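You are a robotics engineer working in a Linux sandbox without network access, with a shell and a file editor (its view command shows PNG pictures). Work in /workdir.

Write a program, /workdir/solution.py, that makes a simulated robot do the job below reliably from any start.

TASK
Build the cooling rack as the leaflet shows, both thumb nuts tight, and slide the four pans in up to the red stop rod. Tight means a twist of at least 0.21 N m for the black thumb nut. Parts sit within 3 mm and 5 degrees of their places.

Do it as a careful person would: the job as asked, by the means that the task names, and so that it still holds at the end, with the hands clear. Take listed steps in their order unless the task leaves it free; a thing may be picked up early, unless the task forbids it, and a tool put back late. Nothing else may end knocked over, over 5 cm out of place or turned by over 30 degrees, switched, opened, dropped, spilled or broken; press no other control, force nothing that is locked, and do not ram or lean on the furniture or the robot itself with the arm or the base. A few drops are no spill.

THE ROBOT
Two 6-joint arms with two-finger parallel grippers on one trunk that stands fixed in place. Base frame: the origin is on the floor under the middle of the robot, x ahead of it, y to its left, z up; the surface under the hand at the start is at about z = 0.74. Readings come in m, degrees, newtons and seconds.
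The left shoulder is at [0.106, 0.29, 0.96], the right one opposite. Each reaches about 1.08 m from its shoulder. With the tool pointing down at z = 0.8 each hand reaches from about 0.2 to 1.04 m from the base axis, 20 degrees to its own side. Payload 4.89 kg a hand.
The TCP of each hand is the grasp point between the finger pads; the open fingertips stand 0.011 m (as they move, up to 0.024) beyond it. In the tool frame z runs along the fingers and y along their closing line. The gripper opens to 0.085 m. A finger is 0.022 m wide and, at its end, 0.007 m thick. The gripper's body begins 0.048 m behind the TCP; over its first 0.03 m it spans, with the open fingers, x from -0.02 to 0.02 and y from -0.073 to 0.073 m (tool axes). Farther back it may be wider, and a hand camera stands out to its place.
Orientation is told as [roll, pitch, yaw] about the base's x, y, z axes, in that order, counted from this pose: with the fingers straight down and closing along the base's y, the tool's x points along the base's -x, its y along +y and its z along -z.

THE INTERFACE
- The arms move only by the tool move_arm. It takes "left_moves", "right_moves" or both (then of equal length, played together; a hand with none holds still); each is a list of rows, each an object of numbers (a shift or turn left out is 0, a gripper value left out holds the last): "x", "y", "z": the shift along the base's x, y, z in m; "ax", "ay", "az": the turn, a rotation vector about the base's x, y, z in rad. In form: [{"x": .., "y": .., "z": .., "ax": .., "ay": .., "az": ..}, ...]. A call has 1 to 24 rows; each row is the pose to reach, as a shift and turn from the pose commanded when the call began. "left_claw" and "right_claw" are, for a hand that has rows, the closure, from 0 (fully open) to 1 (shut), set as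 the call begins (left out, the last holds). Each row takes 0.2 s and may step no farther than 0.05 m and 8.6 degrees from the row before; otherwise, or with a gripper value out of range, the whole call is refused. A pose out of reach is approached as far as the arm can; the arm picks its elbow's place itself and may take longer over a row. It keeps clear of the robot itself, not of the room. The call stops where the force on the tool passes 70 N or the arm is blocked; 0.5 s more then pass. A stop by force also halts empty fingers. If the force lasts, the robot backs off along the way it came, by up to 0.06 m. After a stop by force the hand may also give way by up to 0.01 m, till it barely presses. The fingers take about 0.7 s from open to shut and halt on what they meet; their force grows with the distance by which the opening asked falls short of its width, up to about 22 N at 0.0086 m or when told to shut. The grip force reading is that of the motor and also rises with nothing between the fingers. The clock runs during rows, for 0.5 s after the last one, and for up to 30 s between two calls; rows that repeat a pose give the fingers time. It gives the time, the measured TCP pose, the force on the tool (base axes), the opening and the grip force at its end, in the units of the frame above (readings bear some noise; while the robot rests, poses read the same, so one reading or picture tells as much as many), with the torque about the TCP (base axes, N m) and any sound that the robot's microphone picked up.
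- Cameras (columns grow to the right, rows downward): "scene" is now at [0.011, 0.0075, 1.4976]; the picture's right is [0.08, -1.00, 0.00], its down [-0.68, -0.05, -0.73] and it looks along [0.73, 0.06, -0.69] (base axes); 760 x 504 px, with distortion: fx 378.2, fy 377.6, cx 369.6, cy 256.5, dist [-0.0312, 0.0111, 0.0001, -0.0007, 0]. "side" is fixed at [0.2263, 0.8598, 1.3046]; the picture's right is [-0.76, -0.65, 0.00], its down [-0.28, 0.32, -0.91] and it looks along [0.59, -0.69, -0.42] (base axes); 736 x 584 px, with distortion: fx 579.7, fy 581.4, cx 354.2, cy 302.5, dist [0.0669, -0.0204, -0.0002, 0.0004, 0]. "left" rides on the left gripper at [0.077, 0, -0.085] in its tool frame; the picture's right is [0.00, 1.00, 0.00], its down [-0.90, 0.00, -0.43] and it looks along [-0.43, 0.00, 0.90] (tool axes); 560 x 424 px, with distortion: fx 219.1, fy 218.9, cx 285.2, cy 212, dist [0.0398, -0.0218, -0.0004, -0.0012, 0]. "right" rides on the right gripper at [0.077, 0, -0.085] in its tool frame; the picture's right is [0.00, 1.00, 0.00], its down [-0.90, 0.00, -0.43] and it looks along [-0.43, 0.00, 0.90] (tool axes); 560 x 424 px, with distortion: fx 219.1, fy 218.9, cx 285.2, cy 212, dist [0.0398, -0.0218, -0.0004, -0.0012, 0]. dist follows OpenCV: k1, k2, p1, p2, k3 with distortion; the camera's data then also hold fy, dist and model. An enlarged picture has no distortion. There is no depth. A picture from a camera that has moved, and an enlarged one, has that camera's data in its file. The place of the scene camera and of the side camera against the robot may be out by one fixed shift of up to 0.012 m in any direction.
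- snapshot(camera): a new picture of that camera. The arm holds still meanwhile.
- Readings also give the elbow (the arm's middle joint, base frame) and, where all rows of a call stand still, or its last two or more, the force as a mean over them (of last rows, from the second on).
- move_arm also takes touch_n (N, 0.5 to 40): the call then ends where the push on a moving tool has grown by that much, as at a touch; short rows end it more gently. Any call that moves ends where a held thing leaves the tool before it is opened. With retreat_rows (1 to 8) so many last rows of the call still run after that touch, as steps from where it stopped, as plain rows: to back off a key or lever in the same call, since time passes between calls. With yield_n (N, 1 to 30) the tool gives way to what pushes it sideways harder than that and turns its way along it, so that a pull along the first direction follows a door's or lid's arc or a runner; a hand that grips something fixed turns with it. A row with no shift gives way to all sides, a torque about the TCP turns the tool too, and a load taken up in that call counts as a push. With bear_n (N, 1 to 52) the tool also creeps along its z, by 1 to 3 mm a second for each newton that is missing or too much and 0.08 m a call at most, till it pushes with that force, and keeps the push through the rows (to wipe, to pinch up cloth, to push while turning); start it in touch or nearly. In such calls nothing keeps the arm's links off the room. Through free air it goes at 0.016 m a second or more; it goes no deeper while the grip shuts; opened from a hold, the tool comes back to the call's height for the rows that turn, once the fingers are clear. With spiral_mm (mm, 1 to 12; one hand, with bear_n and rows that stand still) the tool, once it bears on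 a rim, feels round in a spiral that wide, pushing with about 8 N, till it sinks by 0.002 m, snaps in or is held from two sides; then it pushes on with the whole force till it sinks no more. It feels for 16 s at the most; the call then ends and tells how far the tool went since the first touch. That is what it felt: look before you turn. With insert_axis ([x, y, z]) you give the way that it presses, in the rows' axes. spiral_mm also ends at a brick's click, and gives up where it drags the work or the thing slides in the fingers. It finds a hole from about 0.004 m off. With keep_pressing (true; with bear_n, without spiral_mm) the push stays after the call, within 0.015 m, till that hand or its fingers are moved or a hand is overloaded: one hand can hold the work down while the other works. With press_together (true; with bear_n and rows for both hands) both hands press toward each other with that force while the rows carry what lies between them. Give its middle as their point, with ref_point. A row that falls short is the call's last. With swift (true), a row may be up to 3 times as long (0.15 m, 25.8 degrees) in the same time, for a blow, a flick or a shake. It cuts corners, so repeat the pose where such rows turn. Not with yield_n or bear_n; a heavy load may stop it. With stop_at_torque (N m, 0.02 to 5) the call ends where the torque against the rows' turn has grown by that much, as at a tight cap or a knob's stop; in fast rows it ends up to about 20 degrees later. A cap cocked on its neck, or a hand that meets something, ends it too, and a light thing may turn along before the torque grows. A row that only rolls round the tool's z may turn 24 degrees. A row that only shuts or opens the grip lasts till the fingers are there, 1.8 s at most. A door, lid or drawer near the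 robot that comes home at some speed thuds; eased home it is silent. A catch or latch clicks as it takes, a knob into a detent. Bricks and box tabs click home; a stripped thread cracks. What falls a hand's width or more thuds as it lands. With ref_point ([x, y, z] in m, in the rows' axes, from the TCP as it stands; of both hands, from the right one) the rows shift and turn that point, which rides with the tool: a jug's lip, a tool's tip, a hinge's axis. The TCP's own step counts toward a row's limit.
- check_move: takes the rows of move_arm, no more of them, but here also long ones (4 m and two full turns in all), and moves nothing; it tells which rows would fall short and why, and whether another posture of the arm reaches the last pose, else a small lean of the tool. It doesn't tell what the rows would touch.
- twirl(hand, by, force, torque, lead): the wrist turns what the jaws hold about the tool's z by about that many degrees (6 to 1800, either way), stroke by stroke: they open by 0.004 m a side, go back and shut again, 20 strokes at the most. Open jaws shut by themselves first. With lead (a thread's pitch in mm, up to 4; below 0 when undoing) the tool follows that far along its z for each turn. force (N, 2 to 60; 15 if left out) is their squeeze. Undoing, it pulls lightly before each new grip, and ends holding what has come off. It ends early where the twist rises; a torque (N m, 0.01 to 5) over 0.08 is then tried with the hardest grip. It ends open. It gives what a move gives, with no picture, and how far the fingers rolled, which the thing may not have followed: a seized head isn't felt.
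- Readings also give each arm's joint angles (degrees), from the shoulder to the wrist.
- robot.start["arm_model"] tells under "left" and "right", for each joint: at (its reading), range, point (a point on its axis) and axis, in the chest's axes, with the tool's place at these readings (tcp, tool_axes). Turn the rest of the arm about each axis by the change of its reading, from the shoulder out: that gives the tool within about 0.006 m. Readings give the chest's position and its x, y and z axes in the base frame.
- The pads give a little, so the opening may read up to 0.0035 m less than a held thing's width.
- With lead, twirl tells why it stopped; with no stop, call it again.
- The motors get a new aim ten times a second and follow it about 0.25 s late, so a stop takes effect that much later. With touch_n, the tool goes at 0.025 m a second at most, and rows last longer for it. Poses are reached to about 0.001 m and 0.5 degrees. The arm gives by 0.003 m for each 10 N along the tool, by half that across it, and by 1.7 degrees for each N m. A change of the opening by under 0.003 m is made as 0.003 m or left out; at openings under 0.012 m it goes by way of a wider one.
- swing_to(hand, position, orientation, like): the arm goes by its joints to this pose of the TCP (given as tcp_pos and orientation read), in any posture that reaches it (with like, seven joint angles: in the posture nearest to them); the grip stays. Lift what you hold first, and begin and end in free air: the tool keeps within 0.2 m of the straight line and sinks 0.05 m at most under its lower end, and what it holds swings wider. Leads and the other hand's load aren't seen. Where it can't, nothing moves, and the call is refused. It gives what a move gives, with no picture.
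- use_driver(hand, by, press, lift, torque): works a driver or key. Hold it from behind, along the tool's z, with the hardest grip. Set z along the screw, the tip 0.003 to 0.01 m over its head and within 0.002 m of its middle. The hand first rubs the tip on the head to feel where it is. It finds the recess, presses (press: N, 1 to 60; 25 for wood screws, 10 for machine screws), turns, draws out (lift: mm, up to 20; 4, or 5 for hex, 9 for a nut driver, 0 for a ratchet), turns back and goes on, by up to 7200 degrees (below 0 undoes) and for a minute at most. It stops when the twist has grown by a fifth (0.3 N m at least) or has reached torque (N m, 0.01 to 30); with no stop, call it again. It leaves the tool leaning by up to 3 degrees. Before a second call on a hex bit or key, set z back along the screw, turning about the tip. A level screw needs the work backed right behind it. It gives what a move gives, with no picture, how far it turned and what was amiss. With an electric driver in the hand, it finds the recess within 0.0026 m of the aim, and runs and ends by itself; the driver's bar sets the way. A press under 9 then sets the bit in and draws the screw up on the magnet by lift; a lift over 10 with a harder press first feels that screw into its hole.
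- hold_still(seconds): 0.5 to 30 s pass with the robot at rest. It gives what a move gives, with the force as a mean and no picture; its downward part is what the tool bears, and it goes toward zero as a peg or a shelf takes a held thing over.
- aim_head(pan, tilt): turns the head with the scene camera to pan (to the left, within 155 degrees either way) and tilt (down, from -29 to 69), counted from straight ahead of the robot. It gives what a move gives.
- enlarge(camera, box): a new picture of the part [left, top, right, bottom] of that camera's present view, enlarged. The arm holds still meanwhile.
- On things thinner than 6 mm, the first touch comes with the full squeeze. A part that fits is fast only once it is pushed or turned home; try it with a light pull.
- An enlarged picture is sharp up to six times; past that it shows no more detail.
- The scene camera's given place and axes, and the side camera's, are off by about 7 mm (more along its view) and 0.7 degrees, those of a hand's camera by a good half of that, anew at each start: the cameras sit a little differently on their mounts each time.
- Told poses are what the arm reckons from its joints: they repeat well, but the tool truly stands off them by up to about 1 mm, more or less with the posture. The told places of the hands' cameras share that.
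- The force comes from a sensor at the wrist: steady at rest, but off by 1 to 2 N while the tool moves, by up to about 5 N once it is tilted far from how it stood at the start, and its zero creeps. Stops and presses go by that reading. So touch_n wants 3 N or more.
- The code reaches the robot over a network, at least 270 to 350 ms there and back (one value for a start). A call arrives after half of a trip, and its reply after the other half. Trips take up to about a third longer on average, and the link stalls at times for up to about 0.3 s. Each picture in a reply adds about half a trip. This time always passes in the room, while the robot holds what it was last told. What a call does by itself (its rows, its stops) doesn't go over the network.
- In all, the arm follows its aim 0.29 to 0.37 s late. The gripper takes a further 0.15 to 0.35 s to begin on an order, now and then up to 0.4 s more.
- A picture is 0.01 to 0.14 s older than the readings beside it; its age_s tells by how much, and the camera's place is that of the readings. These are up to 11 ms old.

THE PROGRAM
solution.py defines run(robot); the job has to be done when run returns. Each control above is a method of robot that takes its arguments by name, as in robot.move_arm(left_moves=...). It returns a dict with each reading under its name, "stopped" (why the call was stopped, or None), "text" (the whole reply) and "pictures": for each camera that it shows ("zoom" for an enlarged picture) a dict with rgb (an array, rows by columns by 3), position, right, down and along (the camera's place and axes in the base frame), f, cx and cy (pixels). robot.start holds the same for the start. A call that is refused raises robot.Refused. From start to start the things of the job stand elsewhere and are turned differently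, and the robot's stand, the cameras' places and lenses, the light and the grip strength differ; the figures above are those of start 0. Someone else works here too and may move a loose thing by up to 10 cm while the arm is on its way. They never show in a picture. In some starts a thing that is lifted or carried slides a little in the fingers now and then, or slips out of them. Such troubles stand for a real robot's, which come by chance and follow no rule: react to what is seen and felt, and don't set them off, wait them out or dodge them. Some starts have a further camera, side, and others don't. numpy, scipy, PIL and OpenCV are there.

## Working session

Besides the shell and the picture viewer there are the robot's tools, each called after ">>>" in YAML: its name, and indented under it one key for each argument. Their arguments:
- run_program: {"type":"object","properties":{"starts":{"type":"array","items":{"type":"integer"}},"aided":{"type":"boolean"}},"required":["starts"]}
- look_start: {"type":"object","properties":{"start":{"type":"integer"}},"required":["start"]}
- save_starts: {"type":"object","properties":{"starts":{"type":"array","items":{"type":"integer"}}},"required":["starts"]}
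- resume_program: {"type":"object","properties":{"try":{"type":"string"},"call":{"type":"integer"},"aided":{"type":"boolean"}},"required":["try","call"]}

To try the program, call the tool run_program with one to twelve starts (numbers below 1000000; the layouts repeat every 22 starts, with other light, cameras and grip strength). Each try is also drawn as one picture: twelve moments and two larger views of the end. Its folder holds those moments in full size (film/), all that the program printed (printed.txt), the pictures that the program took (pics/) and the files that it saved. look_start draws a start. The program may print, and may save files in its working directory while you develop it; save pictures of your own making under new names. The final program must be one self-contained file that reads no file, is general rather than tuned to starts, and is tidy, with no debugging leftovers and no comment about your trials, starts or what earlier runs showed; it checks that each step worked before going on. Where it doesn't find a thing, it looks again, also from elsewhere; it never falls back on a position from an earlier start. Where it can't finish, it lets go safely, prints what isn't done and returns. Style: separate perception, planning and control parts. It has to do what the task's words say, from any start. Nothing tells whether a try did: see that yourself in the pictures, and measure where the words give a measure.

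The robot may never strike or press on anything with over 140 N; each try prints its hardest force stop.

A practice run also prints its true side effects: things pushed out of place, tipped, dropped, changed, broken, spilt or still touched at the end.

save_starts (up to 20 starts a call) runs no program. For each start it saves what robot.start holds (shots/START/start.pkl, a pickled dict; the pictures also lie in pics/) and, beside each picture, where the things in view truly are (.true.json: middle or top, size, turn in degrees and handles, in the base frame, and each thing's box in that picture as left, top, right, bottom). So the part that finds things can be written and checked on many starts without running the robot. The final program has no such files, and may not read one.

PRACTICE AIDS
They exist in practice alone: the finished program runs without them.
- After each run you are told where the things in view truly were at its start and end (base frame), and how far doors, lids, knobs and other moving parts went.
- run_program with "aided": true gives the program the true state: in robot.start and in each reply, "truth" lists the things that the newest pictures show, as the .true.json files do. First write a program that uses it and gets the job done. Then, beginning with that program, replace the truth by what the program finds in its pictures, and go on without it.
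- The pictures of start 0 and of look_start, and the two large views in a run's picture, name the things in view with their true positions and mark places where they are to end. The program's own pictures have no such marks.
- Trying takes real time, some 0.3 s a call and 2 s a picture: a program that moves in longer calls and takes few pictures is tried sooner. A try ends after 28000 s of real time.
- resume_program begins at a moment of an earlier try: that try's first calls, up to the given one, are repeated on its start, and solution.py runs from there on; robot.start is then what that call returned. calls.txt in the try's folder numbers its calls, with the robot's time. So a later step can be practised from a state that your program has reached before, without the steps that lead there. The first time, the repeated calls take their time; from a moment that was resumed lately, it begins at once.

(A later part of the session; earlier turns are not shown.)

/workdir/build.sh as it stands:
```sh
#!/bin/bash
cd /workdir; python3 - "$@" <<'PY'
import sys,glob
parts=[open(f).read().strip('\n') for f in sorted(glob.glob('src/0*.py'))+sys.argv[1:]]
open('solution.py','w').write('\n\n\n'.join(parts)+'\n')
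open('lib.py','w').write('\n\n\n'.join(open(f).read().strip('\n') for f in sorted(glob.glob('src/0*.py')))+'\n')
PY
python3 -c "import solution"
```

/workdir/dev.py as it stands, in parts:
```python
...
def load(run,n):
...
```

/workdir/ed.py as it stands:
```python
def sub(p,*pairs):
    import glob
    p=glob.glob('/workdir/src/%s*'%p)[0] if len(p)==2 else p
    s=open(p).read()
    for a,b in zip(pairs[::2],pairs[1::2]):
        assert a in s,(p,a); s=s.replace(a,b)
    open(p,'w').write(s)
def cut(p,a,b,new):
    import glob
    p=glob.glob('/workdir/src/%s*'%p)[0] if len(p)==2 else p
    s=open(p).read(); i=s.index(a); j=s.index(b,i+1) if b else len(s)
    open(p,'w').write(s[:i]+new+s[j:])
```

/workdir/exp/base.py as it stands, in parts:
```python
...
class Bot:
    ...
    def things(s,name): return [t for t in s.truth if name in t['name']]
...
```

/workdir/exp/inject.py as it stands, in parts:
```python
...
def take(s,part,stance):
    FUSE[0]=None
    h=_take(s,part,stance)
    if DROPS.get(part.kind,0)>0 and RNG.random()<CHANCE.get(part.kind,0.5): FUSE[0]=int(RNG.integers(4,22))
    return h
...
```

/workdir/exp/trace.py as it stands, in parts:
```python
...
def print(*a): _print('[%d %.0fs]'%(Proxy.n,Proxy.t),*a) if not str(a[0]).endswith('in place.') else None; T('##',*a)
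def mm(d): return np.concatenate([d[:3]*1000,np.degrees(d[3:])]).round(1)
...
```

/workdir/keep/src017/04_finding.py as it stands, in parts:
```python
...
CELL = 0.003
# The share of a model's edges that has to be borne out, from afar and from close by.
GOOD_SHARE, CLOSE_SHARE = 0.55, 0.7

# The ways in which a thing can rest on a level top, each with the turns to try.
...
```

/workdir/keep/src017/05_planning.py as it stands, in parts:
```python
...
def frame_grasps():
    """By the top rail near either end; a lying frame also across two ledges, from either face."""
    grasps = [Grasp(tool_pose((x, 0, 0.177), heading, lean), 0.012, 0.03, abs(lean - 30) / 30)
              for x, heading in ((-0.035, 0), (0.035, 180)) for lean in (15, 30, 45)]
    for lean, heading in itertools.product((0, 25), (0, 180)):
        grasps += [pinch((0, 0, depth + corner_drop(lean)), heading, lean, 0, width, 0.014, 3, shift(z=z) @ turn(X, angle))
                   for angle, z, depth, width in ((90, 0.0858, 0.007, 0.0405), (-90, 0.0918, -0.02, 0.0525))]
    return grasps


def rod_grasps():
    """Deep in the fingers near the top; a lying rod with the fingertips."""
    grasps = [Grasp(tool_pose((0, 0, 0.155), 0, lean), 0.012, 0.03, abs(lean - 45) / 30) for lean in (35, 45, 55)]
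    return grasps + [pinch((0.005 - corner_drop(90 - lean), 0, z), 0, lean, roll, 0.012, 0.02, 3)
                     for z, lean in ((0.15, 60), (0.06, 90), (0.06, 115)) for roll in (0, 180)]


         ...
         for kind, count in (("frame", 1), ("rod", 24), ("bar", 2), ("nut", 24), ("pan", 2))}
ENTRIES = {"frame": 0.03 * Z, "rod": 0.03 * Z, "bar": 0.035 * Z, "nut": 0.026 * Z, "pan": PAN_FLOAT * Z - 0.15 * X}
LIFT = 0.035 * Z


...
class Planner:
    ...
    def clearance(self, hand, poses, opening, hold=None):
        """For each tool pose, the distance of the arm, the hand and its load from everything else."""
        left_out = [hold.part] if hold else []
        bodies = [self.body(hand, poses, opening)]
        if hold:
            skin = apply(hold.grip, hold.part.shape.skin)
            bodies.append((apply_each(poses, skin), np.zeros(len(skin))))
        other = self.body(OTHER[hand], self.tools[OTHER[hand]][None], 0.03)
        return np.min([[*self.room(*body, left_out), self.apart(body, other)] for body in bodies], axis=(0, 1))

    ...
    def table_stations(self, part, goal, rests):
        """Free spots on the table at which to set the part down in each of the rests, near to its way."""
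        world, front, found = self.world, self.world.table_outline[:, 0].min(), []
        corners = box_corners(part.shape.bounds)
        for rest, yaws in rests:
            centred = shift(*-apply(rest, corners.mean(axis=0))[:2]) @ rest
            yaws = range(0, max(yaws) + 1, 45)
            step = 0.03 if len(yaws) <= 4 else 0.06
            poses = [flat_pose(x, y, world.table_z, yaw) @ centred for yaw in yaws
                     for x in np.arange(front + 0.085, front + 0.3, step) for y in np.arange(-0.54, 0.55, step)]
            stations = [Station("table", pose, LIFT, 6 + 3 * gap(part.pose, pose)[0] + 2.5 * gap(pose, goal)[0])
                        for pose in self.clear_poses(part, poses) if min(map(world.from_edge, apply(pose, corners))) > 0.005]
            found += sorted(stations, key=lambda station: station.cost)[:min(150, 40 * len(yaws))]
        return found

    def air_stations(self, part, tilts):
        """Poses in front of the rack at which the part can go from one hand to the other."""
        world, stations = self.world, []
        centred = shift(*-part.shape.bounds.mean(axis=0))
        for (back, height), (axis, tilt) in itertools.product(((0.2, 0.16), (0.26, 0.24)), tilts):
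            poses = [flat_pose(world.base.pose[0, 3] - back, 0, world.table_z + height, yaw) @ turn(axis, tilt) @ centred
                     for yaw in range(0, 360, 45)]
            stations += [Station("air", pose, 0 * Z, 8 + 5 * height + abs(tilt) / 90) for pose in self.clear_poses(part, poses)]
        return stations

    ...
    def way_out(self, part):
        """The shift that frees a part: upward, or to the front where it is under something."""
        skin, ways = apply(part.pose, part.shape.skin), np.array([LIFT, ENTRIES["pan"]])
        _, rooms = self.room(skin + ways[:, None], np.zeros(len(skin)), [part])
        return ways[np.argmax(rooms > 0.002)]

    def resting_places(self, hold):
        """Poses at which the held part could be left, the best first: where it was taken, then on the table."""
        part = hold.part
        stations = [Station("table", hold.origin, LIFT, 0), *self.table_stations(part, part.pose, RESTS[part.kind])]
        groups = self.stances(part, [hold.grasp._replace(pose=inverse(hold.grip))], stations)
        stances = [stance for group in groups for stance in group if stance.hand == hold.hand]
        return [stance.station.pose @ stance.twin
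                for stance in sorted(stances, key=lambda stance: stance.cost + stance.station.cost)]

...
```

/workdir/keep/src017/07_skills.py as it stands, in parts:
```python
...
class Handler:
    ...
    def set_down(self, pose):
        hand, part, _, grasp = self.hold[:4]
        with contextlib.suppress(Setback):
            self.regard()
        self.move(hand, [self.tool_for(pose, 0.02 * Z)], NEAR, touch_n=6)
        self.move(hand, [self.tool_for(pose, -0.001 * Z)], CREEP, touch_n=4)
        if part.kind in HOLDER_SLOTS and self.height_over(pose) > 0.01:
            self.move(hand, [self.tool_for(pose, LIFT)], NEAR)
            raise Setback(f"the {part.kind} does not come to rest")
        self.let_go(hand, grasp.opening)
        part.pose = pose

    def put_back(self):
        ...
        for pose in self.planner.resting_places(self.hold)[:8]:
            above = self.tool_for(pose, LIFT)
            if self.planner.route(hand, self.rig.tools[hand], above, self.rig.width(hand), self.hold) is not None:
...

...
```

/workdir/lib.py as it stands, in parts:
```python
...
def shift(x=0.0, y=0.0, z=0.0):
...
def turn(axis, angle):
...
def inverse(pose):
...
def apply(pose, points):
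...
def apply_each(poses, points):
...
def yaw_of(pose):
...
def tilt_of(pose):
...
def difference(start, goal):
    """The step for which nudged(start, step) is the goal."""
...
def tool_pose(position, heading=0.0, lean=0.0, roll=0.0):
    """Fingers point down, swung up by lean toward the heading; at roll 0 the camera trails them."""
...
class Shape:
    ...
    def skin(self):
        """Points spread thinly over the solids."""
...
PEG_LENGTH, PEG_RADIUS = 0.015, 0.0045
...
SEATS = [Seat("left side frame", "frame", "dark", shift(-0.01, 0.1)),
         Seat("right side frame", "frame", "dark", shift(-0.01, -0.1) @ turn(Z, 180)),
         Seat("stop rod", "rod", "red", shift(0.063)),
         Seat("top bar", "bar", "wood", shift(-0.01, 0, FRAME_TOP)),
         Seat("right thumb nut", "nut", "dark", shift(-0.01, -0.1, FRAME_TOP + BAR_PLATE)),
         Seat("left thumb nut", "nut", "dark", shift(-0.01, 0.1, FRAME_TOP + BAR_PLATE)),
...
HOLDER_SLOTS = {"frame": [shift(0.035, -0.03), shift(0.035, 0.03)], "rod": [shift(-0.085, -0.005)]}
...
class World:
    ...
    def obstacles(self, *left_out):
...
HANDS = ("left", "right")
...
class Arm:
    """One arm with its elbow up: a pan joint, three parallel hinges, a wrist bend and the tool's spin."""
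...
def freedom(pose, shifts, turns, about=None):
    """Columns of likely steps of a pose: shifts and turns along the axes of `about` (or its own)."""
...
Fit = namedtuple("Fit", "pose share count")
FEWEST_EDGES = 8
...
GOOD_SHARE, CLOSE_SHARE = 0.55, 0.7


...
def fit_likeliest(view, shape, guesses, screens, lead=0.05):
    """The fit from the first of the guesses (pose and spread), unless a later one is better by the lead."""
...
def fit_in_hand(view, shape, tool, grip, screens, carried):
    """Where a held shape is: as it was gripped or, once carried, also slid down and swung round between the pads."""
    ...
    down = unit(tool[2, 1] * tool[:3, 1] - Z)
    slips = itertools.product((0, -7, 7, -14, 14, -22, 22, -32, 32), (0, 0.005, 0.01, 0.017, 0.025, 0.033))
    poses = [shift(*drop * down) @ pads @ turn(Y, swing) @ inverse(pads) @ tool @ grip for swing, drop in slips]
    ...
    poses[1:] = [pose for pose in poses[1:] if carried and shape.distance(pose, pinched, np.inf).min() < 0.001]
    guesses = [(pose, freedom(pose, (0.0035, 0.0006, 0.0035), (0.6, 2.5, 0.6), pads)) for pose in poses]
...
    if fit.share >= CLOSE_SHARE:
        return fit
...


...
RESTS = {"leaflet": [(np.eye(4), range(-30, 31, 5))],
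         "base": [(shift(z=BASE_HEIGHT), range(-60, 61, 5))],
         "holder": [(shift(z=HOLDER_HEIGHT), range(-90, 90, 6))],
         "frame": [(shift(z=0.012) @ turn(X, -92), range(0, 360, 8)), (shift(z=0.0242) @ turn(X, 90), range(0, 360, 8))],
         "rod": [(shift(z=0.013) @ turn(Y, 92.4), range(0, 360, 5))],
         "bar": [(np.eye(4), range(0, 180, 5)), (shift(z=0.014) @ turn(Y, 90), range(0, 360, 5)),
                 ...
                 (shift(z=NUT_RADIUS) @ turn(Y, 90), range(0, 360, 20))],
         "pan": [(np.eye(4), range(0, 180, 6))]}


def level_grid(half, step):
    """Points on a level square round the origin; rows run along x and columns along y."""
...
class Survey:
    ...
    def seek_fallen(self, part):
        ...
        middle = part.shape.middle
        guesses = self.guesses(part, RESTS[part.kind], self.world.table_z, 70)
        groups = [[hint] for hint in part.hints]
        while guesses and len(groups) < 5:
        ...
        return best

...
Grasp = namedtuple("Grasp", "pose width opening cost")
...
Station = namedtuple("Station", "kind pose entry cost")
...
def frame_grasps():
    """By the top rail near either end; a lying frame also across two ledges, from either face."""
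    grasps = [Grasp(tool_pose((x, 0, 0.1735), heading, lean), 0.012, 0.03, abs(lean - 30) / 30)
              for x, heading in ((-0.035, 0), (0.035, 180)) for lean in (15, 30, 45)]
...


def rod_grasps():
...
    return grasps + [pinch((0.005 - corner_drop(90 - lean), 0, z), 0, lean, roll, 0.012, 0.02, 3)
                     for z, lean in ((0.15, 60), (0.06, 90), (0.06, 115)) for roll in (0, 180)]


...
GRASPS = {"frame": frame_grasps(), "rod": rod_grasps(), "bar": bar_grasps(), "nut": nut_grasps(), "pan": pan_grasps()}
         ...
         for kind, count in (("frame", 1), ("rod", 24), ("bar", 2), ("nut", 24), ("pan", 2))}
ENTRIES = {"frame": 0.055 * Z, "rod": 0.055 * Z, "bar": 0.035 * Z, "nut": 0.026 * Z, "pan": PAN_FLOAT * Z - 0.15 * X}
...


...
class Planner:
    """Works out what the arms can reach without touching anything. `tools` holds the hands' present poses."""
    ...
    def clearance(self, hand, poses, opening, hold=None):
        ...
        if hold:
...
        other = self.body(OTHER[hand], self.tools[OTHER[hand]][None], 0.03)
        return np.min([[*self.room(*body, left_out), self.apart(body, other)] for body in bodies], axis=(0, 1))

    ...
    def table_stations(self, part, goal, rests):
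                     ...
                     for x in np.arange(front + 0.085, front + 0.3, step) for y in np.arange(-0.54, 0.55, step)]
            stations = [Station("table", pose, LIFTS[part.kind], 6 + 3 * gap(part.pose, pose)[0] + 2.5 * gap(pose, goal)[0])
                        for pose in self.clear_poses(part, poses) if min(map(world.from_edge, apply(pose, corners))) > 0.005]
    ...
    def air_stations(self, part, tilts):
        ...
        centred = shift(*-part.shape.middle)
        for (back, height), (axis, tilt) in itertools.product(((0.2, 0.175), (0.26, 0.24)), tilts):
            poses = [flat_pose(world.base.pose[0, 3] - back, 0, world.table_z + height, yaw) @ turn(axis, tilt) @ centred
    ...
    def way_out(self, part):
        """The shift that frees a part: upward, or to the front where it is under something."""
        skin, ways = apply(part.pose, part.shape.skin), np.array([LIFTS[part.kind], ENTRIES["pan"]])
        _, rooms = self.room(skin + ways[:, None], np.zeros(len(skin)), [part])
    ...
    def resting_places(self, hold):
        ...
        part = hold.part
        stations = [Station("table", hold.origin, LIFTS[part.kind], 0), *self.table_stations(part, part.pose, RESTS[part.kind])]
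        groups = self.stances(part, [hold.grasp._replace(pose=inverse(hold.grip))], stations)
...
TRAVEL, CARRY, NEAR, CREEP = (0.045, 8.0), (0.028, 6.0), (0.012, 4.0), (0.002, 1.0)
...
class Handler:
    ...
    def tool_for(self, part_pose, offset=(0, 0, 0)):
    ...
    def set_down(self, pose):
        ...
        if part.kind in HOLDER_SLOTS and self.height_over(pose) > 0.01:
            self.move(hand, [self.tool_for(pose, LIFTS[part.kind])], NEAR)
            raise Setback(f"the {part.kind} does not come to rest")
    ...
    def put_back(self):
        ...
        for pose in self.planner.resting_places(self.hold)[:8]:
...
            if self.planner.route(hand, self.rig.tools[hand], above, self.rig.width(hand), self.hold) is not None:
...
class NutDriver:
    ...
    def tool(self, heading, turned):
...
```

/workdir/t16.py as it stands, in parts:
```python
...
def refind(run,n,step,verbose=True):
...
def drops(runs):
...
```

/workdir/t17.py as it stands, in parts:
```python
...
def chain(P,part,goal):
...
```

```bash
cd /workdir; cat > e1.py <<'EOF'
from ed import *
sub('05','tool_pose((x, 0, 0.177), heading, lean)','tool_pose((x, 0, 0.1735), heading, lean)',
'''    """Deep in the fingers near the top; a lying rod with the fingertips."""
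    grasps = [Grasp(tool_pose((0, 0, 0.155), 0, lean), 0.012, 0.03, abs(lean - 45) / 30) for lean in (35, 45, 55)]
''','''    """Deep in the fingers and well below the top; a lying rod with the fingertips."""
    grasps = [Grasp(tool_pose((0, 0, z), 0, lean), 0.012, 0.03, abs(lean - 45) / 30 + cost)
              for z, cost in ((0.13, 0), (0.15, 2)) for lean in (35, 45, 55)]
''',
'''ENTRIES = {"frame": 0.03 * Z, "rod": 0.03 * Z,''','''ENTRIES = {"frame": 0.055 * Z, "rod": 0.055 * Z,''',
'''LIFT = 0.035 * Z
''','''# A deeply gripped part can slide a long way in the fingers, so it is carried with that much more room under it.
SAG = {kind: 0.025 * Z * (kind in HOLDER_SLOTS) for kind in GRASPS}
LIFTS = {kind: 0.035 * Z + 0.8 * SAG[kind] for kind in GRASPS}
''',
'''            skin = apply(hold.grip, hold.part.shape.skin)
            bodies.append((apply_each(poses, skin), np.zeros(len(skin))))
''','''            skin, sag = apply_each(poses @ hold.grip, hold.part.shape.skin), SAG[hold.part.kind]
            bodies += [(points, np.zeros(skin.shape[1])) for points in ([skin, skin - sag] if sag.any() else [skin])]
''',
'Station("table", pose, LIFT,','Station("table", pose, LIFTS[part.kind],',
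'np.array([LIFT, ENTRIES["pan"]])','np.array([LIFTS[part.kind], ENTRIES["pan"]])',
'Station("table", hold.origin, LIFT, 0)','Station("table", hold.origin, LIFTS[part.kind], 0)',
'((0.2, 0.16), (0.26, 0.24))','((0.2, 0.175), (0.26, 0.24))')
sub('07','self.tool_for(pose, LIFT)], NEAR)','self.tool_for(pose, LIFTS[part.kind])], NEAR)',
'above = self.tool_for(pose, LIFT)','above = self.tool_for(pose, LIFTS[self.hold.part.kind])')
sub('03','''    guesses = [(pose, freedom(pose, (0.0035, 0.0006, 0.0035), (0.6, 2.5, 0.6), pads)) for pose in poses]
    return fit_likeliest(view, shape, guesses, screens, lead=0.1)
''','''    guesses = [(pose, freedom(pose, (0.0035, 0.0006, 0.0035), (0.6, 2.5, 0.6), pads)) for pose in poses]
    fit = fit_likeliest(view, shape, guesses, screens, lead=0.1)
    if fit.share >= CLOSE_SHARE:
        return fit
    tips = tool @ shift(z=0.02)
    askew = [tips @ turn(np.cross(Y, down @ tool[:3, :3]), lean) @ inverse(tips) @ pose
             for pose in poses[:18] for lean in (0, -4, 4)]
    guesses = [(pose, freedom(pose, (0.003, 0.001, 0.003), (2.5, 2.5, 2.5), tips)) for pose in askew]
    other = fit_likeliest(view, shape, guesses, screens)
    return other if other.share > fit.share + 0.1 else fit
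''',
'(0, 0.005, 0.01, 0.016, 0.023, 0.03))','(0, 0.005, 0.01, 0.017, 0.025, 0.033))',
'''FEWEST_EDGES = 8
''','''FEWEST_EDGES = 8
# The share that has to be borne out, from afar and from close by.
GOOD_SHARE, CLOSE_SHARE = 0.55, 0.7
''')
sub('04','''# The share of a model's edges that has to be borne out, from afar and from close by.
GOOD_SHARE, CLOSE_SHARE = 0.55, 0.7
''','')
EOF
python e1.py; grep -n "LIFT\b" src/*; ./build.sh exp/trace.py; cat dev.py; cat > t20.py <<'EOF'
from dev import *
import time
for run,n in (('018_start27',43),('018_start28',43),('018_start27',75),('018_start28',76)):
    v,w,s=load(run,n); h=s['hold']; p=w.things[h[1]]; t=time.time()
    f=fit_in_hand(v,p.shape,s['tools'][h[0]],h[2],w.obstacles(p),True)
    print(run,n,f[1:],mm(difference(np.eye(4),inverse(s['tools'][h[0]])@f.pose@inverse(h[2]))),time.time()-t)
EOF
python t20.py; cat t7.py t16.py t17.py
```

```text
from lib import *
import pickle
np.set_printoptions(suppress=True,precision=2,linewidth=200)
def draw(view,items,sc=2,screens=()):
    im=cv2.resize(view.rgb,None,fx=sc,fy=sc,interpolation=cv2.INTER_CUBIC)
    im=(255*np.clip(im/255.,0,1)**0.7).astype(np.uint8)
    for shape,pose in items:
        s=EdgeScan(view,shape,pose,0.002,[i for i in list(items)+list(screens) if i[1] is not pose])
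        if not s.count: continue
        off,st=s.nearest(0.0006)
        for p,o,t in zip(s.pixels,off,st):
            ok=abs(o)<max(1,0.0006*s.scale) and t>0.4
            cv2.circle(im,tuple(int(v) for v in np.rint(((p+0.5)*sc-0.5)*16)),20,(0,255,0) if ok else (255,0,0),-1,cv2.LINE_AA,4)
    return im
def save(name,ims,cols=2):
    h=max(i.shape[0] for i in ims);w=max(i.shape[1] for i in ims)
    W=np.zeros((h*((len(ims)+cols-1)//cols),w*cols,3),np.uint8)
    for k,i in enumerate(ims): W[(k//cols)*h:(k//cols)*h+i.shape[0],(k%cols)*w:(k%cols)*w+i.shape[1]]=i if i.ndim==3 else i[...,None]
    cv2.imwrite(name,W[...,::-1])
def mm(d): return np.concatenate([d[:3]*1000,np.degrees(d[3:])])
import glob,time
def survey_log(s): return pickle.load(open(glob.glob(f'/workdir/runs/01[12]_start{s}')[0]+'/log.pkl','rb'))
KIND={'side frame':('frame','dark'),'red stop rod':('rod','red'),'wooden top bar':('bar','wood'),'black bun pan':('pan','dark'),'silver bun pan':('pan','pale'),'black thumb nut':('nut','dark')}
def errors(w,truth):
    out=[]
    for t in truth:
        if t['name'] not in KIND: continue
        c=[p for p in w.parts if (p.kind,p.colour)==KIND[t['name']] and p.pose is not None]
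        out.append(t['name'].split()[-1][0]+('%d'%(1000*min(norm(p.middle-t['centre']) for p in c)) if c else 'X'))
    return ' '.join(out)
def load(run,n):
    d=pickle.load(open(glob.glob(f'/workdir/runs/{run}')[0]+f'/v/{n}.pkl','rb'))
    p=dict(d['picture']); p['rgb']=cv2.imdecode(p['rgb'],1)
    v=View(d['camera'],p,d['mounts']); v.screens=[(hand_screen(d['widths'][h] if 'widths' in d else 2*(d['screens'][k][0][0,1]-.0035)),d['state']['tools'][h]) for k,h in enumerate(HANDS)]
    s=d['state']; w=World(); w.table_z=s['z']; w.table_outline=s['outline']
    for t,(p,c,sl) in zip(w.things,s['things']): t.pose,t.carrier,t.slot,t.seen=p,(c if c in (None,IN_HAND) else w.things[c]),sl,p is not None
    return v,w,s
018_start27 43 (0.7435344827586207, 464) [12.46  0.35 21.22 -7.48 -3.59  3.45] 8.642504930496216
018_start28 43 (0.8386363636363636, 440) [ 13.79   0.94  18.55 -10.17   1.81   4.13] 7.6647562980651855
018_start27 75 (0.7217741935483871, 496) [13.51  0.03 16.48 -8.2  -4.17  4.16] 8.670951843261719
018_start28 76 (0.7702702702702703, 444) [ 14.81   0.75  18.94 -10.65   2.87   5.05] 7.807610273361206
from dev import *
import sys
st=pickle.load(open('shots/0/start.pkl','rb')); A={h:Arm(h,st) for h in HANDS}
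def load(s):
    w=World(); w.table_outline,P=pickle.load(open(f'shots/{s}/world.pkl','rb'))
    for t,p in zip(w.things,P): t.pose=p
    return w,Planner(w,A,{h:tool_pose((.4,.76*SIDE[h],1.0)) for h in HANDS})
def ease(x): return '%d'%A[x.hand].posture(stance_tool(x)[None]).ease[0]
def chain(w,pl,part,seat):
    goal=w.base.pose@seat.pose; hold=None; out=''
    for k in range(4):
        r=pl.next_leg(part,goal,hold=hold)
        if r is None: return out+'FAIL'
        c,leg=r; out+='%s%d[%.0f|%s>%s]'%(leg.put.hand[0].upper(),leg.put.index,c,ease(leg.pick) if leg.pick else '',ease(leg.put))
        part.pose=leg.put.station.pose; kind=leg.put.station.kind
        if hold and pl.route(hold.hand,last,shift(*leg.put.station.entry)@stance_tool(leg.put),hold.grasp.width,hold) is None: out+='NOROUTE'
        if kind=='seat': return out
        out+=kind[0]
        hold=Hold(leg.taker.hand,part,inverse(leg.taker.grasp.pose),leg.taker.grasp) if kind=='air' else None; last=stance_tool(leg.taker)
    return out+'LOOP'
if __name__=='__main__':
  for s in map(int,sys.argv[1:]):
    w,pl=load(s); t0=time.time(); out=[]
    for seat in SEATS:
        goal=w.base.pose@seat.pose
        part=min(w.spare_parts(seat),key=lambda p:(pl.next_leg(p,goal) or [1e9])[0])
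        out.append(seat.kind[0]+':'+chain(w,pl,part,seat)); part.carrier,part.slot,part.pose=w.base,seat.pose,goal
        if seat.kind=='nut':
            k=pl.stroke(part,goal); out.append('(%s %.0f %d)'%(k.hand[0],k.grasp.cost**.5*25,k.first-k.last) if k else 'NOSTROKE')
    print(s,'%.0fs'%(time.time()-t0),' '.join(out),flush=True)
from dev import *
import re,sys
def refind(run,n,step,verbose=True):
    have=sorted(int(f.split('/')[-1][:-4]) for f in glob.glob('runs/%s/v/[0-9]*.pkl'%run))
    after=[k for k in have if k>n]; e=[load(run,k)[0] for k in [k for k in have if k>step][:2]]
    while load(run,after[0])[0].camera!='scene': after.pop(0)
    v1,w,s=load(run,after[0]); v2=load(run,after[1])[0]; Z_=[]
    for k in after[2:]:
        v=load(run,k)[0]
        if v.camera!='scene' or v.focal[0]<1.2*v1.focal[0]: break
        Z_.append(v)
    def zoom(p): return max(Z_+[v1,v2],key=lambda v:v.shows(v.project(p)).mean()>0.9)
    lost=[p for p in w.parts if p.pose is None]; t=time.time(); log=[]
    S=Survey(w,[v1,v2],False,e,zoom); f=S.fit_fallen
    def ff(v,p,g,sg):
        r=f(v,p,g,sg); log.append('%s t%.0f m%.2f'%((apply(r[1],p.shape.bounds.mean(axis=0))*1000).astype(int),tilt_of(r[1]),r[0])); return r
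    S.fit_fallen=ff; S.update()
    if verbose: print(run[-7:],n,[p.kind for p in lost],'%.0fs'%(time.time()-t),*log,flush=True)
    return w,lost,s,zoom
def drops(runs):
    for r in sorted(glob.glob('runs/'+runs)):
        seat=None
        for l in open(r+'/trace.txt'):
            if '=====' in l and l.split('=====')[1]!=seat: seat=l.split('=====')[1]; step=int(l[1:].split()[0])
            if 'slipped out' in l: yield r[5:],int(l[1:].split()[0]),step
if __name__=='__main__':
    for d in drops(sys.argv[1]): refind(*d)
from t16 import *
def chain(P,part,goal):
    out=[];hold=None;t=time.time()
    for leg in range(6):
        plan=P.next_leg(part,goal,hold)
        if plan is None: out.append('FAIL'); break
        pick,put,taker=plan[1]; out.append('%s%d>%s(t%.0f)'%(put.hand[0],put.index,put.station.kind,tilt_of(put.station.pose)))
        if put.station.kind=='seat': break
        part.pose=put.station.pose@put.twin; hold=None
        if put.station.kind=='air': part.pose=put.station.pose@taker.twin; hold=Hold(taker.hand,part,inverse(taker.grasp.pose),taker.grasp)
    return out+['%.0fs'%(time.time()-t)]
if __name__=='__main__':
  D={(r,n):s for r,n,s in drops('016_*')}
  for run,n,seat in [('016_start15',148,4),('016_start16',109,3),('016_start14',177,5),('016_start13',140,4)]:
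    w,lost,s,_=refind(run,n,D[run,n],False); st=pickle.load(open('runs/%s/v/start.pkl'%run,'rb'))
    print(run,*chain(Planner(w,{h:Arm(h,st) for h in HANDS},s['tools']),lost[0],w.base.pose@SEATS[seat].pose))
```

```bash
cd /workdir && cat > e1.py <<'EOF'
from ed import *
sub('04','''        guesses = self.guesses(part, RESTS[part.kind], self.world.table_z, 70)
''','''        guesses = self.guesses(part, RESTS[part.kind] + ON_PEGS.get(part.kind, []), self.world.table_z, 70)
''','''         "pan": [(np.eye(4), range(0, 180, 6))]}
''','''         "pan": [(np.eye(4), range(0, 180, 6))]}
# A part stays on its pegs only where something props it.
ON_PEGS = {"frame": [(shift(z=PEG_LENGTH), range(0, 360, 8))], "rod": [(shift(z=PEG_LENGTH), [0])]}
''')
EOF
python e1.py; ./build.sh exp/trace.py; cat > t21.py <<'EOF'
from t17 import *
for d in drops(sys.argv[1]):
    w,lost,s,_=refind(*d); st=pickle.load(open('runs/%s/v/start.pkl'%d[0],'rb'))
    if lost[0].pose is not None: print(lost[0].middle,yaw_of(lost[0].pose),tilt_of(lost[0].pose),*chain(Planner(w,{h:Arm(h,st) for h in HANDS},s['tools']),lost[0],w.base.pose@SEATS[len(s['done'])].pose))
EOF
(OMP_NUM_THREADS=1 timeout 500 python t7.py 0 1 2 3 4 5 6 7 8 9 10 11 12 13 14 15 16 17 18 19 20 21 | cut -c1-110 > o1.txt &) ; OMP_NUM_THREADS=1 timeout 500 python t21.py 018_start26; sleep 200; cat o1.txt
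```

```text
start26 61 ['frame'] 29s [695  19 775] t84 m0.36 [677  16 854] t4 m0.64 [674  62 852] t19 m0.25 [720 -23 849] t0 m0.31 [689  70 762] t90 m0.18
[0.68 0.02 0.85] -95.22280025951703 4.4926209598412274 r4>seat(t0) 0s
0 4s f:L1[2|59>73] f:L1[10|58>50]aR14[0|>68] r:L1[0|57>52] b:R2[2|55>38] n:R1[3|57>41] (r 15 140) n:R3[6|60>33
1 6s f:L1[2|72>57] f:L1[9|70>50]aR14[0|>74] r:R1[0|48>58] b:R1[1|56>48] n:R0[2|67>43] (r 0 300) n:R1[3|66>41] 
2 5s f:L1[2|73>71] f:L1[9|70>50]aR14[0|>71] r:L1[0|58>49] b:R1[1|58>36] n:R1[3|46>42] (r 0 300) n:R3[6|56>44] 
3 5s f:L1[2|72>71] f:L1[9|70>50]aR14[0|>71] r:L1[0|57>49] b:R1[2|50>36] n:R1[3|57>42] (r 0 300) n:L2[4|40>49] 
4 5s f:L1[2|71>64] f:L1[9|69>50]aR14[0|>76] r:L2[2|54>32] b:R1[1|55>46] n:R1[3|61>45] (r 0 300) n:R2[4|52>38] 
5 6s f:L1[2|69>68] f:L1[9|70>50]aR14[0|>74] r:L1[0|61>40] b:R1[1|48>42] n:R1[3|49>47] (r 0 300) n:R2[4|51>41] 
6 5s f:L1[2|70>73] f:L1[10|68>50]aR14[0|>68] r:L1[0|49>52] b:R2[2|54>38] n:R1[3|51>41] (r 15 140) n:R3[6|61>33
7 5s f:L1[2|70>68] f:L1[9|69>50]aR14[0|>73] r:L1[0|47>40] b:R1[1|61>41] n:R1[3|50>47] (r 0 300) n:R2[4|58>41] 
8 4s f:L1[2|66>68] f:L1[9|65>50]aR14[0|>74] r:L1[0|47>40] b:R1[1|48>42] n:R1[3|55>47] (r 0 300) n:R2[4|59>41] 
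9 5s f:L1[2|67>53] f:L1[10|65>50]aR14[0|>70] r:L2[7|52>21] b:R2[2|55>33] n:R1[3|52>46] (r 15 140) n:R2[5|61>33
10 4s f:L1[2|65>68] f:L1[10|64>50]aR14[0|>74] r:L1[0|54>41] b:R1[1|62>42] n:R1[3|60>47] (r 0 300) n:R2[4|45>41
11 4s f:L1[2|73>71] f:L1[9|74>50]aR14[0|>71] r:L1[0|55>49] b:R1[1|65>36] n:R1[3|56>43] (r 0 300) n:R3[6|61>44]
12 6s f:L1[2|73>64] f:L1[9|76>50]aR14[0|>76] r:R1[0|40>55] b:R1[1|53>46] n:R1[3|67>45] (r 0 300) n:R2[4|66>38]
13 4s f:L1[2|59>68] f:L1[9|59>50]aR14[0|>74] r:L1[0|46>40] b:R1[1|50>42] n:R1[3|62>47] (r 0 300) n:R2[4|62>41]
14 4s f:L1[2|74>68] f:L1[9|72>50]aR14[0|>74] r:L1[0|55>40] b:R1[1|57>41] n:R1[3|46>47] (r 0 300) n:R2[4|55>41]
15 5s f:L1[2|72>64] f:L1[9|71>50]aR14[0|>76] r:L2[2|57>33] b:R1[1|62>46] n:R1[3|67>45] (r 0 300) n:R2[4|67>38]
16 4s f:L1[2|65>44] f:L1[10|63>50]aR14[0|>72] r:R1[0|51>51] b:R2[2|54>36] n:R1[3|61>42] (r 0 300) n:R2[4|56>41
17 4s f:L1[2|61>64] f:L1[10|64>50]aR14[0|>76] r:R2[1|37>53] b:R1[1|58>46] n:R1[3|60>45] (r 0 300) n:R1[4|45>38
18 5s f:L1[2|62>73] f:L1[10|60>50]aR14[0|>68] r:L1[0|52>52] b:R2[2|44>38] n:R1[3|67>41] (r 15 140) n:R3[6|61>3
19 4s f:L1[2|53>71] f:L1[9|53>50]aR14[0|>71] r:L1[0|43>49] b:R1[2|50>36] n:R1[3|63>42] (r 0 300) n:R3[6|52>44]
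20 4s f:L1[2|59>68] f:L1[10|57>50]aR14[0|>73] r:L1[0|52>40] b:R1[1|59>41] n:R1[3|63>47] (r 0 300) n:R2[4|66>41
21 5s f:L1[2|72>68] f:L1[9|71>50]aR14[0|>74] r:L1[0|59>40] b:R1[1|59>42] n:R1[3|52>47] (r 0 300) n:R2[4|62>41]
```

```bash
cd /workdir && sed -i "s/^DROPS=.*/DROPS={'frame':1,'rod':1}/; s/^CHANCE=.*/CHANCE={'frame':0.65,'rod':0.8}; Job.TRIES=4/; s/RNG.integers(4,22)/RNG.integers(8,24)/" exp/inject.py && ./build.sh exp/trace.py exp/inject.py
```

```text
(no output)
```

>>> run_program:
  starts: [22,23,24,25,26,27,28,29]

```text
start 22: the program ran to its end; ended at 339 s after 157 calls; force stops 0; side effects: cooler side on the floor; picture: runs/019_start22/film.png
truly, at the start (base frame, m): side frame middle [0.91, 0.541, 0.857], turned -113.0 degrees; side frame middle [0.886, 0.485, 0.857], turned -113.0 degrees; red stop rod middle [0.788, 0.561, 0.838], turned -23.0 degrees; wooden top bar middle [0.796, -0.344, 0.754], turned -2.0 degrees; black bun pan middle [0.697, -0.132, 0.75], turned -84.0 degrees; silver bun pan middle [0.859, -0.212, 0.75], turned -94.0 degrees; black bun pan middle [0.936, 0.291, 0.75], turned -87.0 degrees; silver bun pan middle [0.74, 0.315, 0.75], turned -95.0 degrees; black thumb nut middle [0.887, -0.474, 0.747], turned 11.0 degrees; black thumb nut middle [0.791, -0.414, 0.747], turned 110.0 degrees; wooden frame holder middle [0.866, 0.528, 0.751], turned -113.0 degrees
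truly, at the end (base frame, m): side frame middle [-0.082, 0.73, 0.015], turned 128.0 degrees; side frame middle [0.86, 0.144, 0.855], turned -90.0 degrees; red stop rod middle [0.788, 0.561, 0.838], turned -23.0 degrees; wooden top bar middle [0.796, -0.344, 0.754], turned -2.0 degrees; black bun pan middle [0.697, -0.132, 0.75], turned -84.0 degrees; silver bun pan middle [0.859, -0.212, 0.75], turned -94.0 degrees; black bun pan middle [0.936, 0.291, 0.75], turned -87.0 degrees; silver bun pan middle [0.74, 0.316, 0.75], turned -95.0 degrees; black thumb nut middle [0.887, -0.474, 0.747], turned 11.0 degrees; black thumb nut middle [0.791, -0.414, 0.747], turned 110.0 degrees
[59 135s] DROP frame [727 226 820]
[61 138s] Trying again: the frame slipped out of the fingers.
[95 211s] Trying again: the right side frame is not found.
[124 271s] Trying again: the right side frame is not found.
[157 339s] Giving up: the right side frame is not found.
[157 339s] Not done: right side frame, stop rod, top bar, right thumb nut, left thumb nut, lower black pan, lower silver pan, upper black pan, upper silver pan.
real 387 cpu 74

start 23: the program ran to its end; ended at 274 s after 110 calls; force stops 0; side effects: none; picture: runs/019_start23/film.png
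truly, at the start (base frame, m): side frame middle [0.854, 0.327, 0.857], turned -92.0 degrees; side frame middle [0.852, 0.267, 0.857], turned -92.0 degrees; red stop rod middle [0.733, 0.303, 0.838], turned -2.0 degrees; wooden top bar middle [0.879, -0.644, 0.754], turned 21.0 degrees; black bun pan middle [0.695, -0.318, 0.75], turned -95.0 degrees; silver bun pan middle [0.944, -0.419, 0.75], turned -115.0 degrees; black bun pan middle [0.968, 0.121, 0.75], turned -14.0 degrees; silver bun pan middle [0.691, 0.113, 0.75], turned -96.0 degrees; black thumb nut middle [0.808, -0.389, 0.747], turned 84.0 degrees; black thumb nut middle [0.764, -0.501, 0.747], turned 162.0 degrees; wooden frame holder middle [0.818, 0.299, 0.751], turned -92.0 degrees; blue rack base middle [0.87, -0.15, 0.75], turned -90.0 degrees
truly, at the end (base frame, m): side frame middle [0.86, -0.244, 0.855], turned 90.0 degrees; side frame middle [0.86, -0.056, 0.855], turned -90.0 degrees; red stop rod middle [0.933, -0.15, 0.836], turned -46.0 degrees; wooden top bar middle [0.879, -0.644, 0.754], turned 21.0 degrees; black bun pan middle [0.695, -0.318, 0.75], turned -95.0 degrees; silver bun pan middle [0.944, -0.419, 0.75], turned -115.0 degrees; black bun pan middle [0.968, 0.121, 0.75], turned -14.0 degrees; silver bun pan middle [0.691, 0.113, 0.75], turned -96.0 degrees; black thumb nut middle [0.808, -0.389, 0.747], turned 84.0 degrees; black thumb nut middle [0.764, -0.501, 0.747], turned 162.0 degrees
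[86 214s] DROP rod [732 302 816]
[88 218s] Trying again: the rod slipped out of the fingers.
[110 274s] Not done: top bar, right thumb nut, left thumb nut, lower black pan, lower silver pan, upper black pan, upper silver pan.
real 303 cpu 29

start 24: the program ran to its end; ended at 323 s after 140 calls; force stops 0; side effects: none; picture: runs/019_start24/film.png
truly, at the start (base frame, m): side frame middle [0.902, 0.512, 0.857], turned -65.0 degrees; side frame middle [0.928, 0.458, 0.857], turned -65.0 degrees; red stop rod middle [0.806, 0.435, 0.838], turned 25.0 degrees; wooden top bar middle [0.912, -0.475, 0.754], turned -12.0 degrees; black bun pan middle [0.695, -0.211, 0.75], turned 97.0 degrees; silver bun pan middle [0.912, -0.247, 0.75], turned -168.0 degrees; black bun pan middle [0.996, 0.236, 0.75], turned 175.0 degrees; silver bun pan middle [0.729, 0.247, 0.75], turned -76.0 degrees; black thumb nut middle [0.903, -0.555, 0.747], turned 148.0 degrees; black thumb nut middle [0.656, -0.416, 0.747], turned -179.0 degrees; wooden frame holder middle [0.883, 0.471, 0.751], turned -65.0 degrees
truly, at the end (base frame, m): side frame middle [0.86, -0.094, 0.855], turned 90.0 degrees; side frame middle [0.86, 0.094, 0.855], turned -90.0 degrees; red stop rod middle [0.933, 0.0, 0.836], turned -7.0 degrees; wooden top bar middle [0.912, -0.475, 0.754], turned -12.0 degrees; black bun pan middle [0.695, -0.211, 0.75], turned 97.0 degrees; silver bun pan middle [0.912, -0.247, 0.75], turned -168.0 degrees; black bun pan middle [0.996, 0.236, 0.75], turned 175.0 degrees; silver bun pan middle [0.728, 0.247, 0.75], turned -74.0 degrees; black thumb nut middle [0.903, -0.555, 0.747], turned 148.0 degrees; black thumb nut middle [0.656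, -0.416, 0.747], turned -179.0 degrees
[89 212s] DROP rod [788 339 845]
[91 216s] Trying again: the rod slipped out of the fingers.
[101 238s] Trying again: the fingers met something on their way to the rod.
[140 323s] Not done: top bar, right thumb nut, left thumb nut, lower black pan, lower silver pan, upper black pan, upper silver pan.
real 367 cpu 36

start 25: the program ran to its end; ended at 379 s after 148 calls; force stops 0; side effects: none; picture: runs/019_start25/film.png
truly, at the start (base frame, m): side frame middle [0.927, 0.473, 0.857], turned -94.0 degrees; side frame middle [0.923, 0.413, 0.857], turned -94.0 degrees; red stop rod middle [0.805, 0.451, 0.838], turned -4.0 degrees; wooden top bar middle [0.774, -0.315, 0.754], turned 90.0 degrees; black bun pan middle [0.681, -0.183, 0.75], turned -90.0 degrees; silver bun pan middle [0.901, -0.248, 0.75], turned -103.0 degrees; black bun pan middle [0.906, 0.243, 0.75], turned -97.0 degrees; silver bun pan middle [0.711, 0.261, 0.75], turned -107.0 degrees; black thumb nut middle [0.65, -0.333, 0.747], turned 126.0 degrees; black thumb nut middle [0.718, -0.466, 0.747], turned 75.0 degrees
truly, at the end (base frame, m): side frame middle [0.86, -0.094, 0.855], turned 90.0 degrees; side frame middle [0.86, 0.094, 0.855], turned -90.0 degrees; red stop rod middle [0.933, 0.0, 0.836], turned -63.0 degrees; wooden top bar middle [0.774, -0.315, 0.754], turned 90.0 degrees; black bun pan middle [0.681, -0.183, 0.75], turned -90.0 degrees; silver bun pan middle [0.901, -0.248, 0.75], turned -103.0 degrees; black bun pan middle [0.906, 0.241, 0.75], turned -97.0 degrees; silver bun pan middle [0.71, 0.261, 0.75], turned -108.0 degrees; black thumb nut middle [0.65, -0.333, 0.747], turned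 126.0 degrees; black thumb nut middle [0.718, -0.466, 0.747], turned 75.0 degrees
[42 93s] DROP frame [909 350 846]
[44 97s] Trying again: the frame slipped out of the fingers.
[124 318s] DROP rod [759 184 846]
[126 322s] Trying again: the rod slipped out of the fingers.
[148 378s] Not done: top bar, right thumb nut, left thumb nut, lower black pan, lower silver pan, upper black pan, upper silver pan.
real 447 cpu 54

start 26: the program ran to its end; ended at 389 s after 172 calls; force stops 0; side effects: cooler side on the floor; picture: runs/019_start26/film.png
truly, at the start (base frame, m): side frame middle [0.927, 0.402, 0.857], turned -100.0 degrees; side frame middle [0.917, 0.343, 0.857], turned -100.0 degrees; red stop rod middle [0.804, 0.394, 0.838], turned -10.0 degrees; wooden top bar middle [0.718, -0.653, 0.754], turned -165.0 degrees; black bun pan middle [0.701, -0.399, 0.75], turned -97.0 degrees; silver bun pan middle [0.908, -0.414, 0.75], turned -27.0 degrees; black bun pan middle [0.933, 0.163, 0.75], turned -100.0 degrees; silver bun pan middle [0.69, 0.124, 0.75], turned -93.0 degrees; black thumb nut middle [0.724, -0.565, 0.747], turned 63.0 degrees; black thumb nut middle [0.919, -0.639, 0.747], turned 135.0 degrees; blue rack base middle [0.87, -0.1, 0.75], turned -90.0 degrees
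truly, at the end (base frame, m): side frame middle [0.367, -0.111, 0.018], turned 0.0 degrees; side frame middle [0.86, -0.006, 0.855], turned -90.0 degrees; red stop rod middle [0.804, 0.394, 0.838], turned -10.0 degrees; wooden top bar middle [0.718, -0.653, 0.754], turned -165.0 degrees; black bun pan middle [0.701, -0.399, 0.75], turned -97.0 degrees; silver bun pan middle [0.908, -0.414, 0.75], turned -27.0 degrees; black bun pan middle [0.933, 0.163, 0.75], turned -100.0 degrees; silver bun pan middle [0.69, 0.124, 0.75], turned -92.0 degrees; black thumb nut middle [0.724, -0.565, 0.747], turned 63.0 degrees; black thumb nut middle [0.919, -0.639, 0.747], turned 135.0 degrees
[59 139s] DROP frame [706  48 820]
[61 142s] Trying again: the frame slipped out of the fingers.
[97 222s] Trying again: the right side frame is not found.
[135 306s] Trying again: the right side frame is not found.
[172 389s] Giving up: the right side frame is not found.
[172 389s] Not done: right side frame, stop rod, top bar, right thumb nut, left thumb nut, lower black pan, lower silver pan, upper black pan, upper silver pan.
real 454 cpu 109

start 27: the program ran to its end; ended at 527 s after 201 calls; force stops 0; side effects: none; picture: runs/019_start27/film.png
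truly, at the start (base frame, m): side frame middle [0.942, 0.426, 0.857], turned -87.0 degrees; side frame middle [0.946, 0.366, 0.857], turned -87.0 degrees; red stop rod middle [0.824, 0.391, 0.838], turned 3.0 degrees; wooden top bar middle [0.735, -0.437, 0.754], turned -177.0 degrees; black bun pan middle [0.687, -0.304, 0.75], turned -90.0 degrees; silver bun pan middle [0.896, -0.326, 0.75], turned -2.0 degrees; black bun pan middle [1.024, 0.185, 0.75], turned 163.0 degrees; silver bun pan middle [0.704, 0.192, 0.75], turned -99.0 degrees; black thumb nut middle [0.953, -0.468, 0.747], turned -159.0 degrees; black thumb nut middle [0.712, -0.515, 0.747], turned -26.0 degrees
truly, at the end (base frame, m): side frame middle [0.86, -0.144, 0.855], turned 90.0 degrees; side frame middle [0.86, 0.044, 0.855], turned -90.0 degrees; red stop rod middle [0.933, -0.05, 0.836], turned 5.0 degrees; wooden top bar middle [0.735, -0.437, 0.754], turned -177.0 degrees; black bun pan middle [0.687, -0.304, 0.75], turned -90.0 degrees; silver bun pan middle [0.896, -0.326, 0.75], turned -2.0 degrees; black bun pan middle [1.024, 0.185, 0.75], turned 163.0 degrees; silver bun pan middle [0.704, 0.192, 0.75], turned -99.0 degrees; black thumb nut middle [0.953, -0.468, 0.747], turned -159.0 degrees; black thumb nut middle [0.712, -0.515, 0.747], turned -26.0 degrees
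[41 94s] DROP frame [945 372 815]
[43 98s] Trying again: the frame slipped out of the fingers.
[130 339s] Trying again: the left hand has no clear way.
[152 339s] Trying again: the left hand has no clear way.
[174 339s] Trying again: the left hand has no clear way.
[196 339s] Giving up: the left hand has no clear way.
[201 527s] Not done: stop rod, top bar, right thumb nut, left thumb nut, lower black pan, lower silver pan, upper black pan, upper silver pan.
real 751 cpu 204

start 28: the program ran to its end; ended at 342 s after 133 calls; force stops 0; side effects: none; picture: runs/019_start28/film.png
truly, at the start (base frame, m): side frame middle [0.878, 0.516, 0.857], turned -93.0 degrees; side frame middle [0.875, 0.456, 0.857], turned -93.0 degrees; red stop rod middle [0.756, 0.493, 0.838], turned -3.0 degrees; wooden top bar middle [0.796, -0.362, 0.754], turned -176.0 degrees; black bun pan middle [0.706, -0.198, 0.75], turned 88.0 degrees; silver bun pan middle [0.879, -0.192, 0.75], turned -88.0 degrees; black bun pan middle [0.939, 0.335, 0.75], turned 176.0 degrees; silver bun pan middle [0.701, 0.303, 0.75], turned -96.0 degrees; black thumb nut middle [0.86, -0.438, 0.747], turned 170.0 degrees; black thumb nut middle [0.69, -0.449, 0.747], turned -49.0 degrees; wooden frame holder middle [0.841, 0.488, 0.751], turned -93.0 degrees; blue rack base middle [0.87, 0.05, 0.75], turned -90.0 degrees
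truly, at the end (base frame, m): side frame middle [0.86, -0.044, 0.855], turned 90.0 degrees; side frame middle [0.86, 0.144, 0.855], turned -90.0 degrees; red stop rod middle [0.933, 0.05, 0.836], turned -29.0 degrees; wooden top bar middle [0.796, -0.362, 0.754], turned -176.0 degrees; black bun pan middle [0.706, -0.198, 0.75], turned 88.0 degrees; silver bun pan middle [0.879, -0.192, 0.75], turned -88.0 degrees; black bun pan middle [0.939, 0.335, 0.75], turned 176.0 degrees; silver bun pan middle [0.701, 0.303, 0.75], turned -96.0 degrees; black thumb nut middle [0.86, -0.438, 0.747], turned 170.0 degrees; black thumb nut middle [0.69, -0.449, 0.747], turned -49.0 degrees
[41 90s] DROP frame [874 462 816]
[43 94s] Trying again: the frame slipped out of the fingers.
[133 342s] Not done: top bar, right thumb nut, left thumb nut, lower black pan, lower silver pan, upper black pan, upper silver pan.
real 424 cpu 68

start 29: the program ran to its end; ended at 272 s after 110 calls; force stops 0; side effects: none; picture: runs/019_start29/film.png
truly, at the start (base frame, m): side frame middle [0.853, 0.429, 0.857], turned -87.0 degrees; side frame middle [0.857, 0.369, 0.857], turned -87.0 degrees; red stop rod middle [0.735, 0.394, 0.838], turned 3.0 degrees; wooden top bar middle [0.879, -0.46, 0.754], turned -173.0 degrees; black bun pan middle [0.697, -0.254, 0.75], turned -94.0 degrees; silver bun pan middle [0.92, -0.304, 0.75], turned -82.0 degrees; black bun pan middle [1.015, 0.214, 0.75], turned -18.0 degrees; silver bun pan middle [0.688, 0.147, 0.75], turned -78.0 degrees; black thumb nut middle [0.942, -0.553, 0.747], turned 123.0 degrees; black thumb nut middle [0.745, -0.544, 0.747], turned 80.0 degrees; wooden frame holder middle [0.82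, 0.399, 0.751], turned -87.0 degrees
truly, at the end (base frame, m): side frame middle [0.853, 0.429, 0.857], turned -87.0 degrees; side frame middle [0.714, 0.015, 0.773], turned 75.0 degrees; red stop rod middle [0.735, 0.394, 0.838], turned 3.0 degrees; wooden top bar middle [0.879, -0.46, 0.754], turned -173.0 degrees; black bun pan middle [0.697, -0.254, 0.75], turned -94.0 degrees; silver bun pan middle [0.92, -0.304, 0.75], turned -82.0 degrees; black bun pan middle [1.015, 0.214, 0.75], turned -18.0 degrees; silver bun pan middle [0.678, 0.15, 0.75], turned -86.0 degrees; black thumb nut middle [0.942, -0.553, 0.747], turned 123.0 degrees; black thumb nut middle [0.745, -0.544, 0.747], turned 80.0 degrees
[42 97s] DROP frame [858 118 845]
[44 101s] Trying again: the frame slipped out of the fingers.
[61 159s] Trying again: the frame no longer lies as it was seen.
[90 222s] Trying again: the frame no longer lies as it was seen.
[102 248s] Giving up: the frame no longer lies as it was seen.
[110 272s] Not done: left side frame, right side frame, stop rod, top bar, right thumb nut, left thumb nut, lower black pan, lower silver pan, upper black pan, upper silver pan.
real 392 cpu 86
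```

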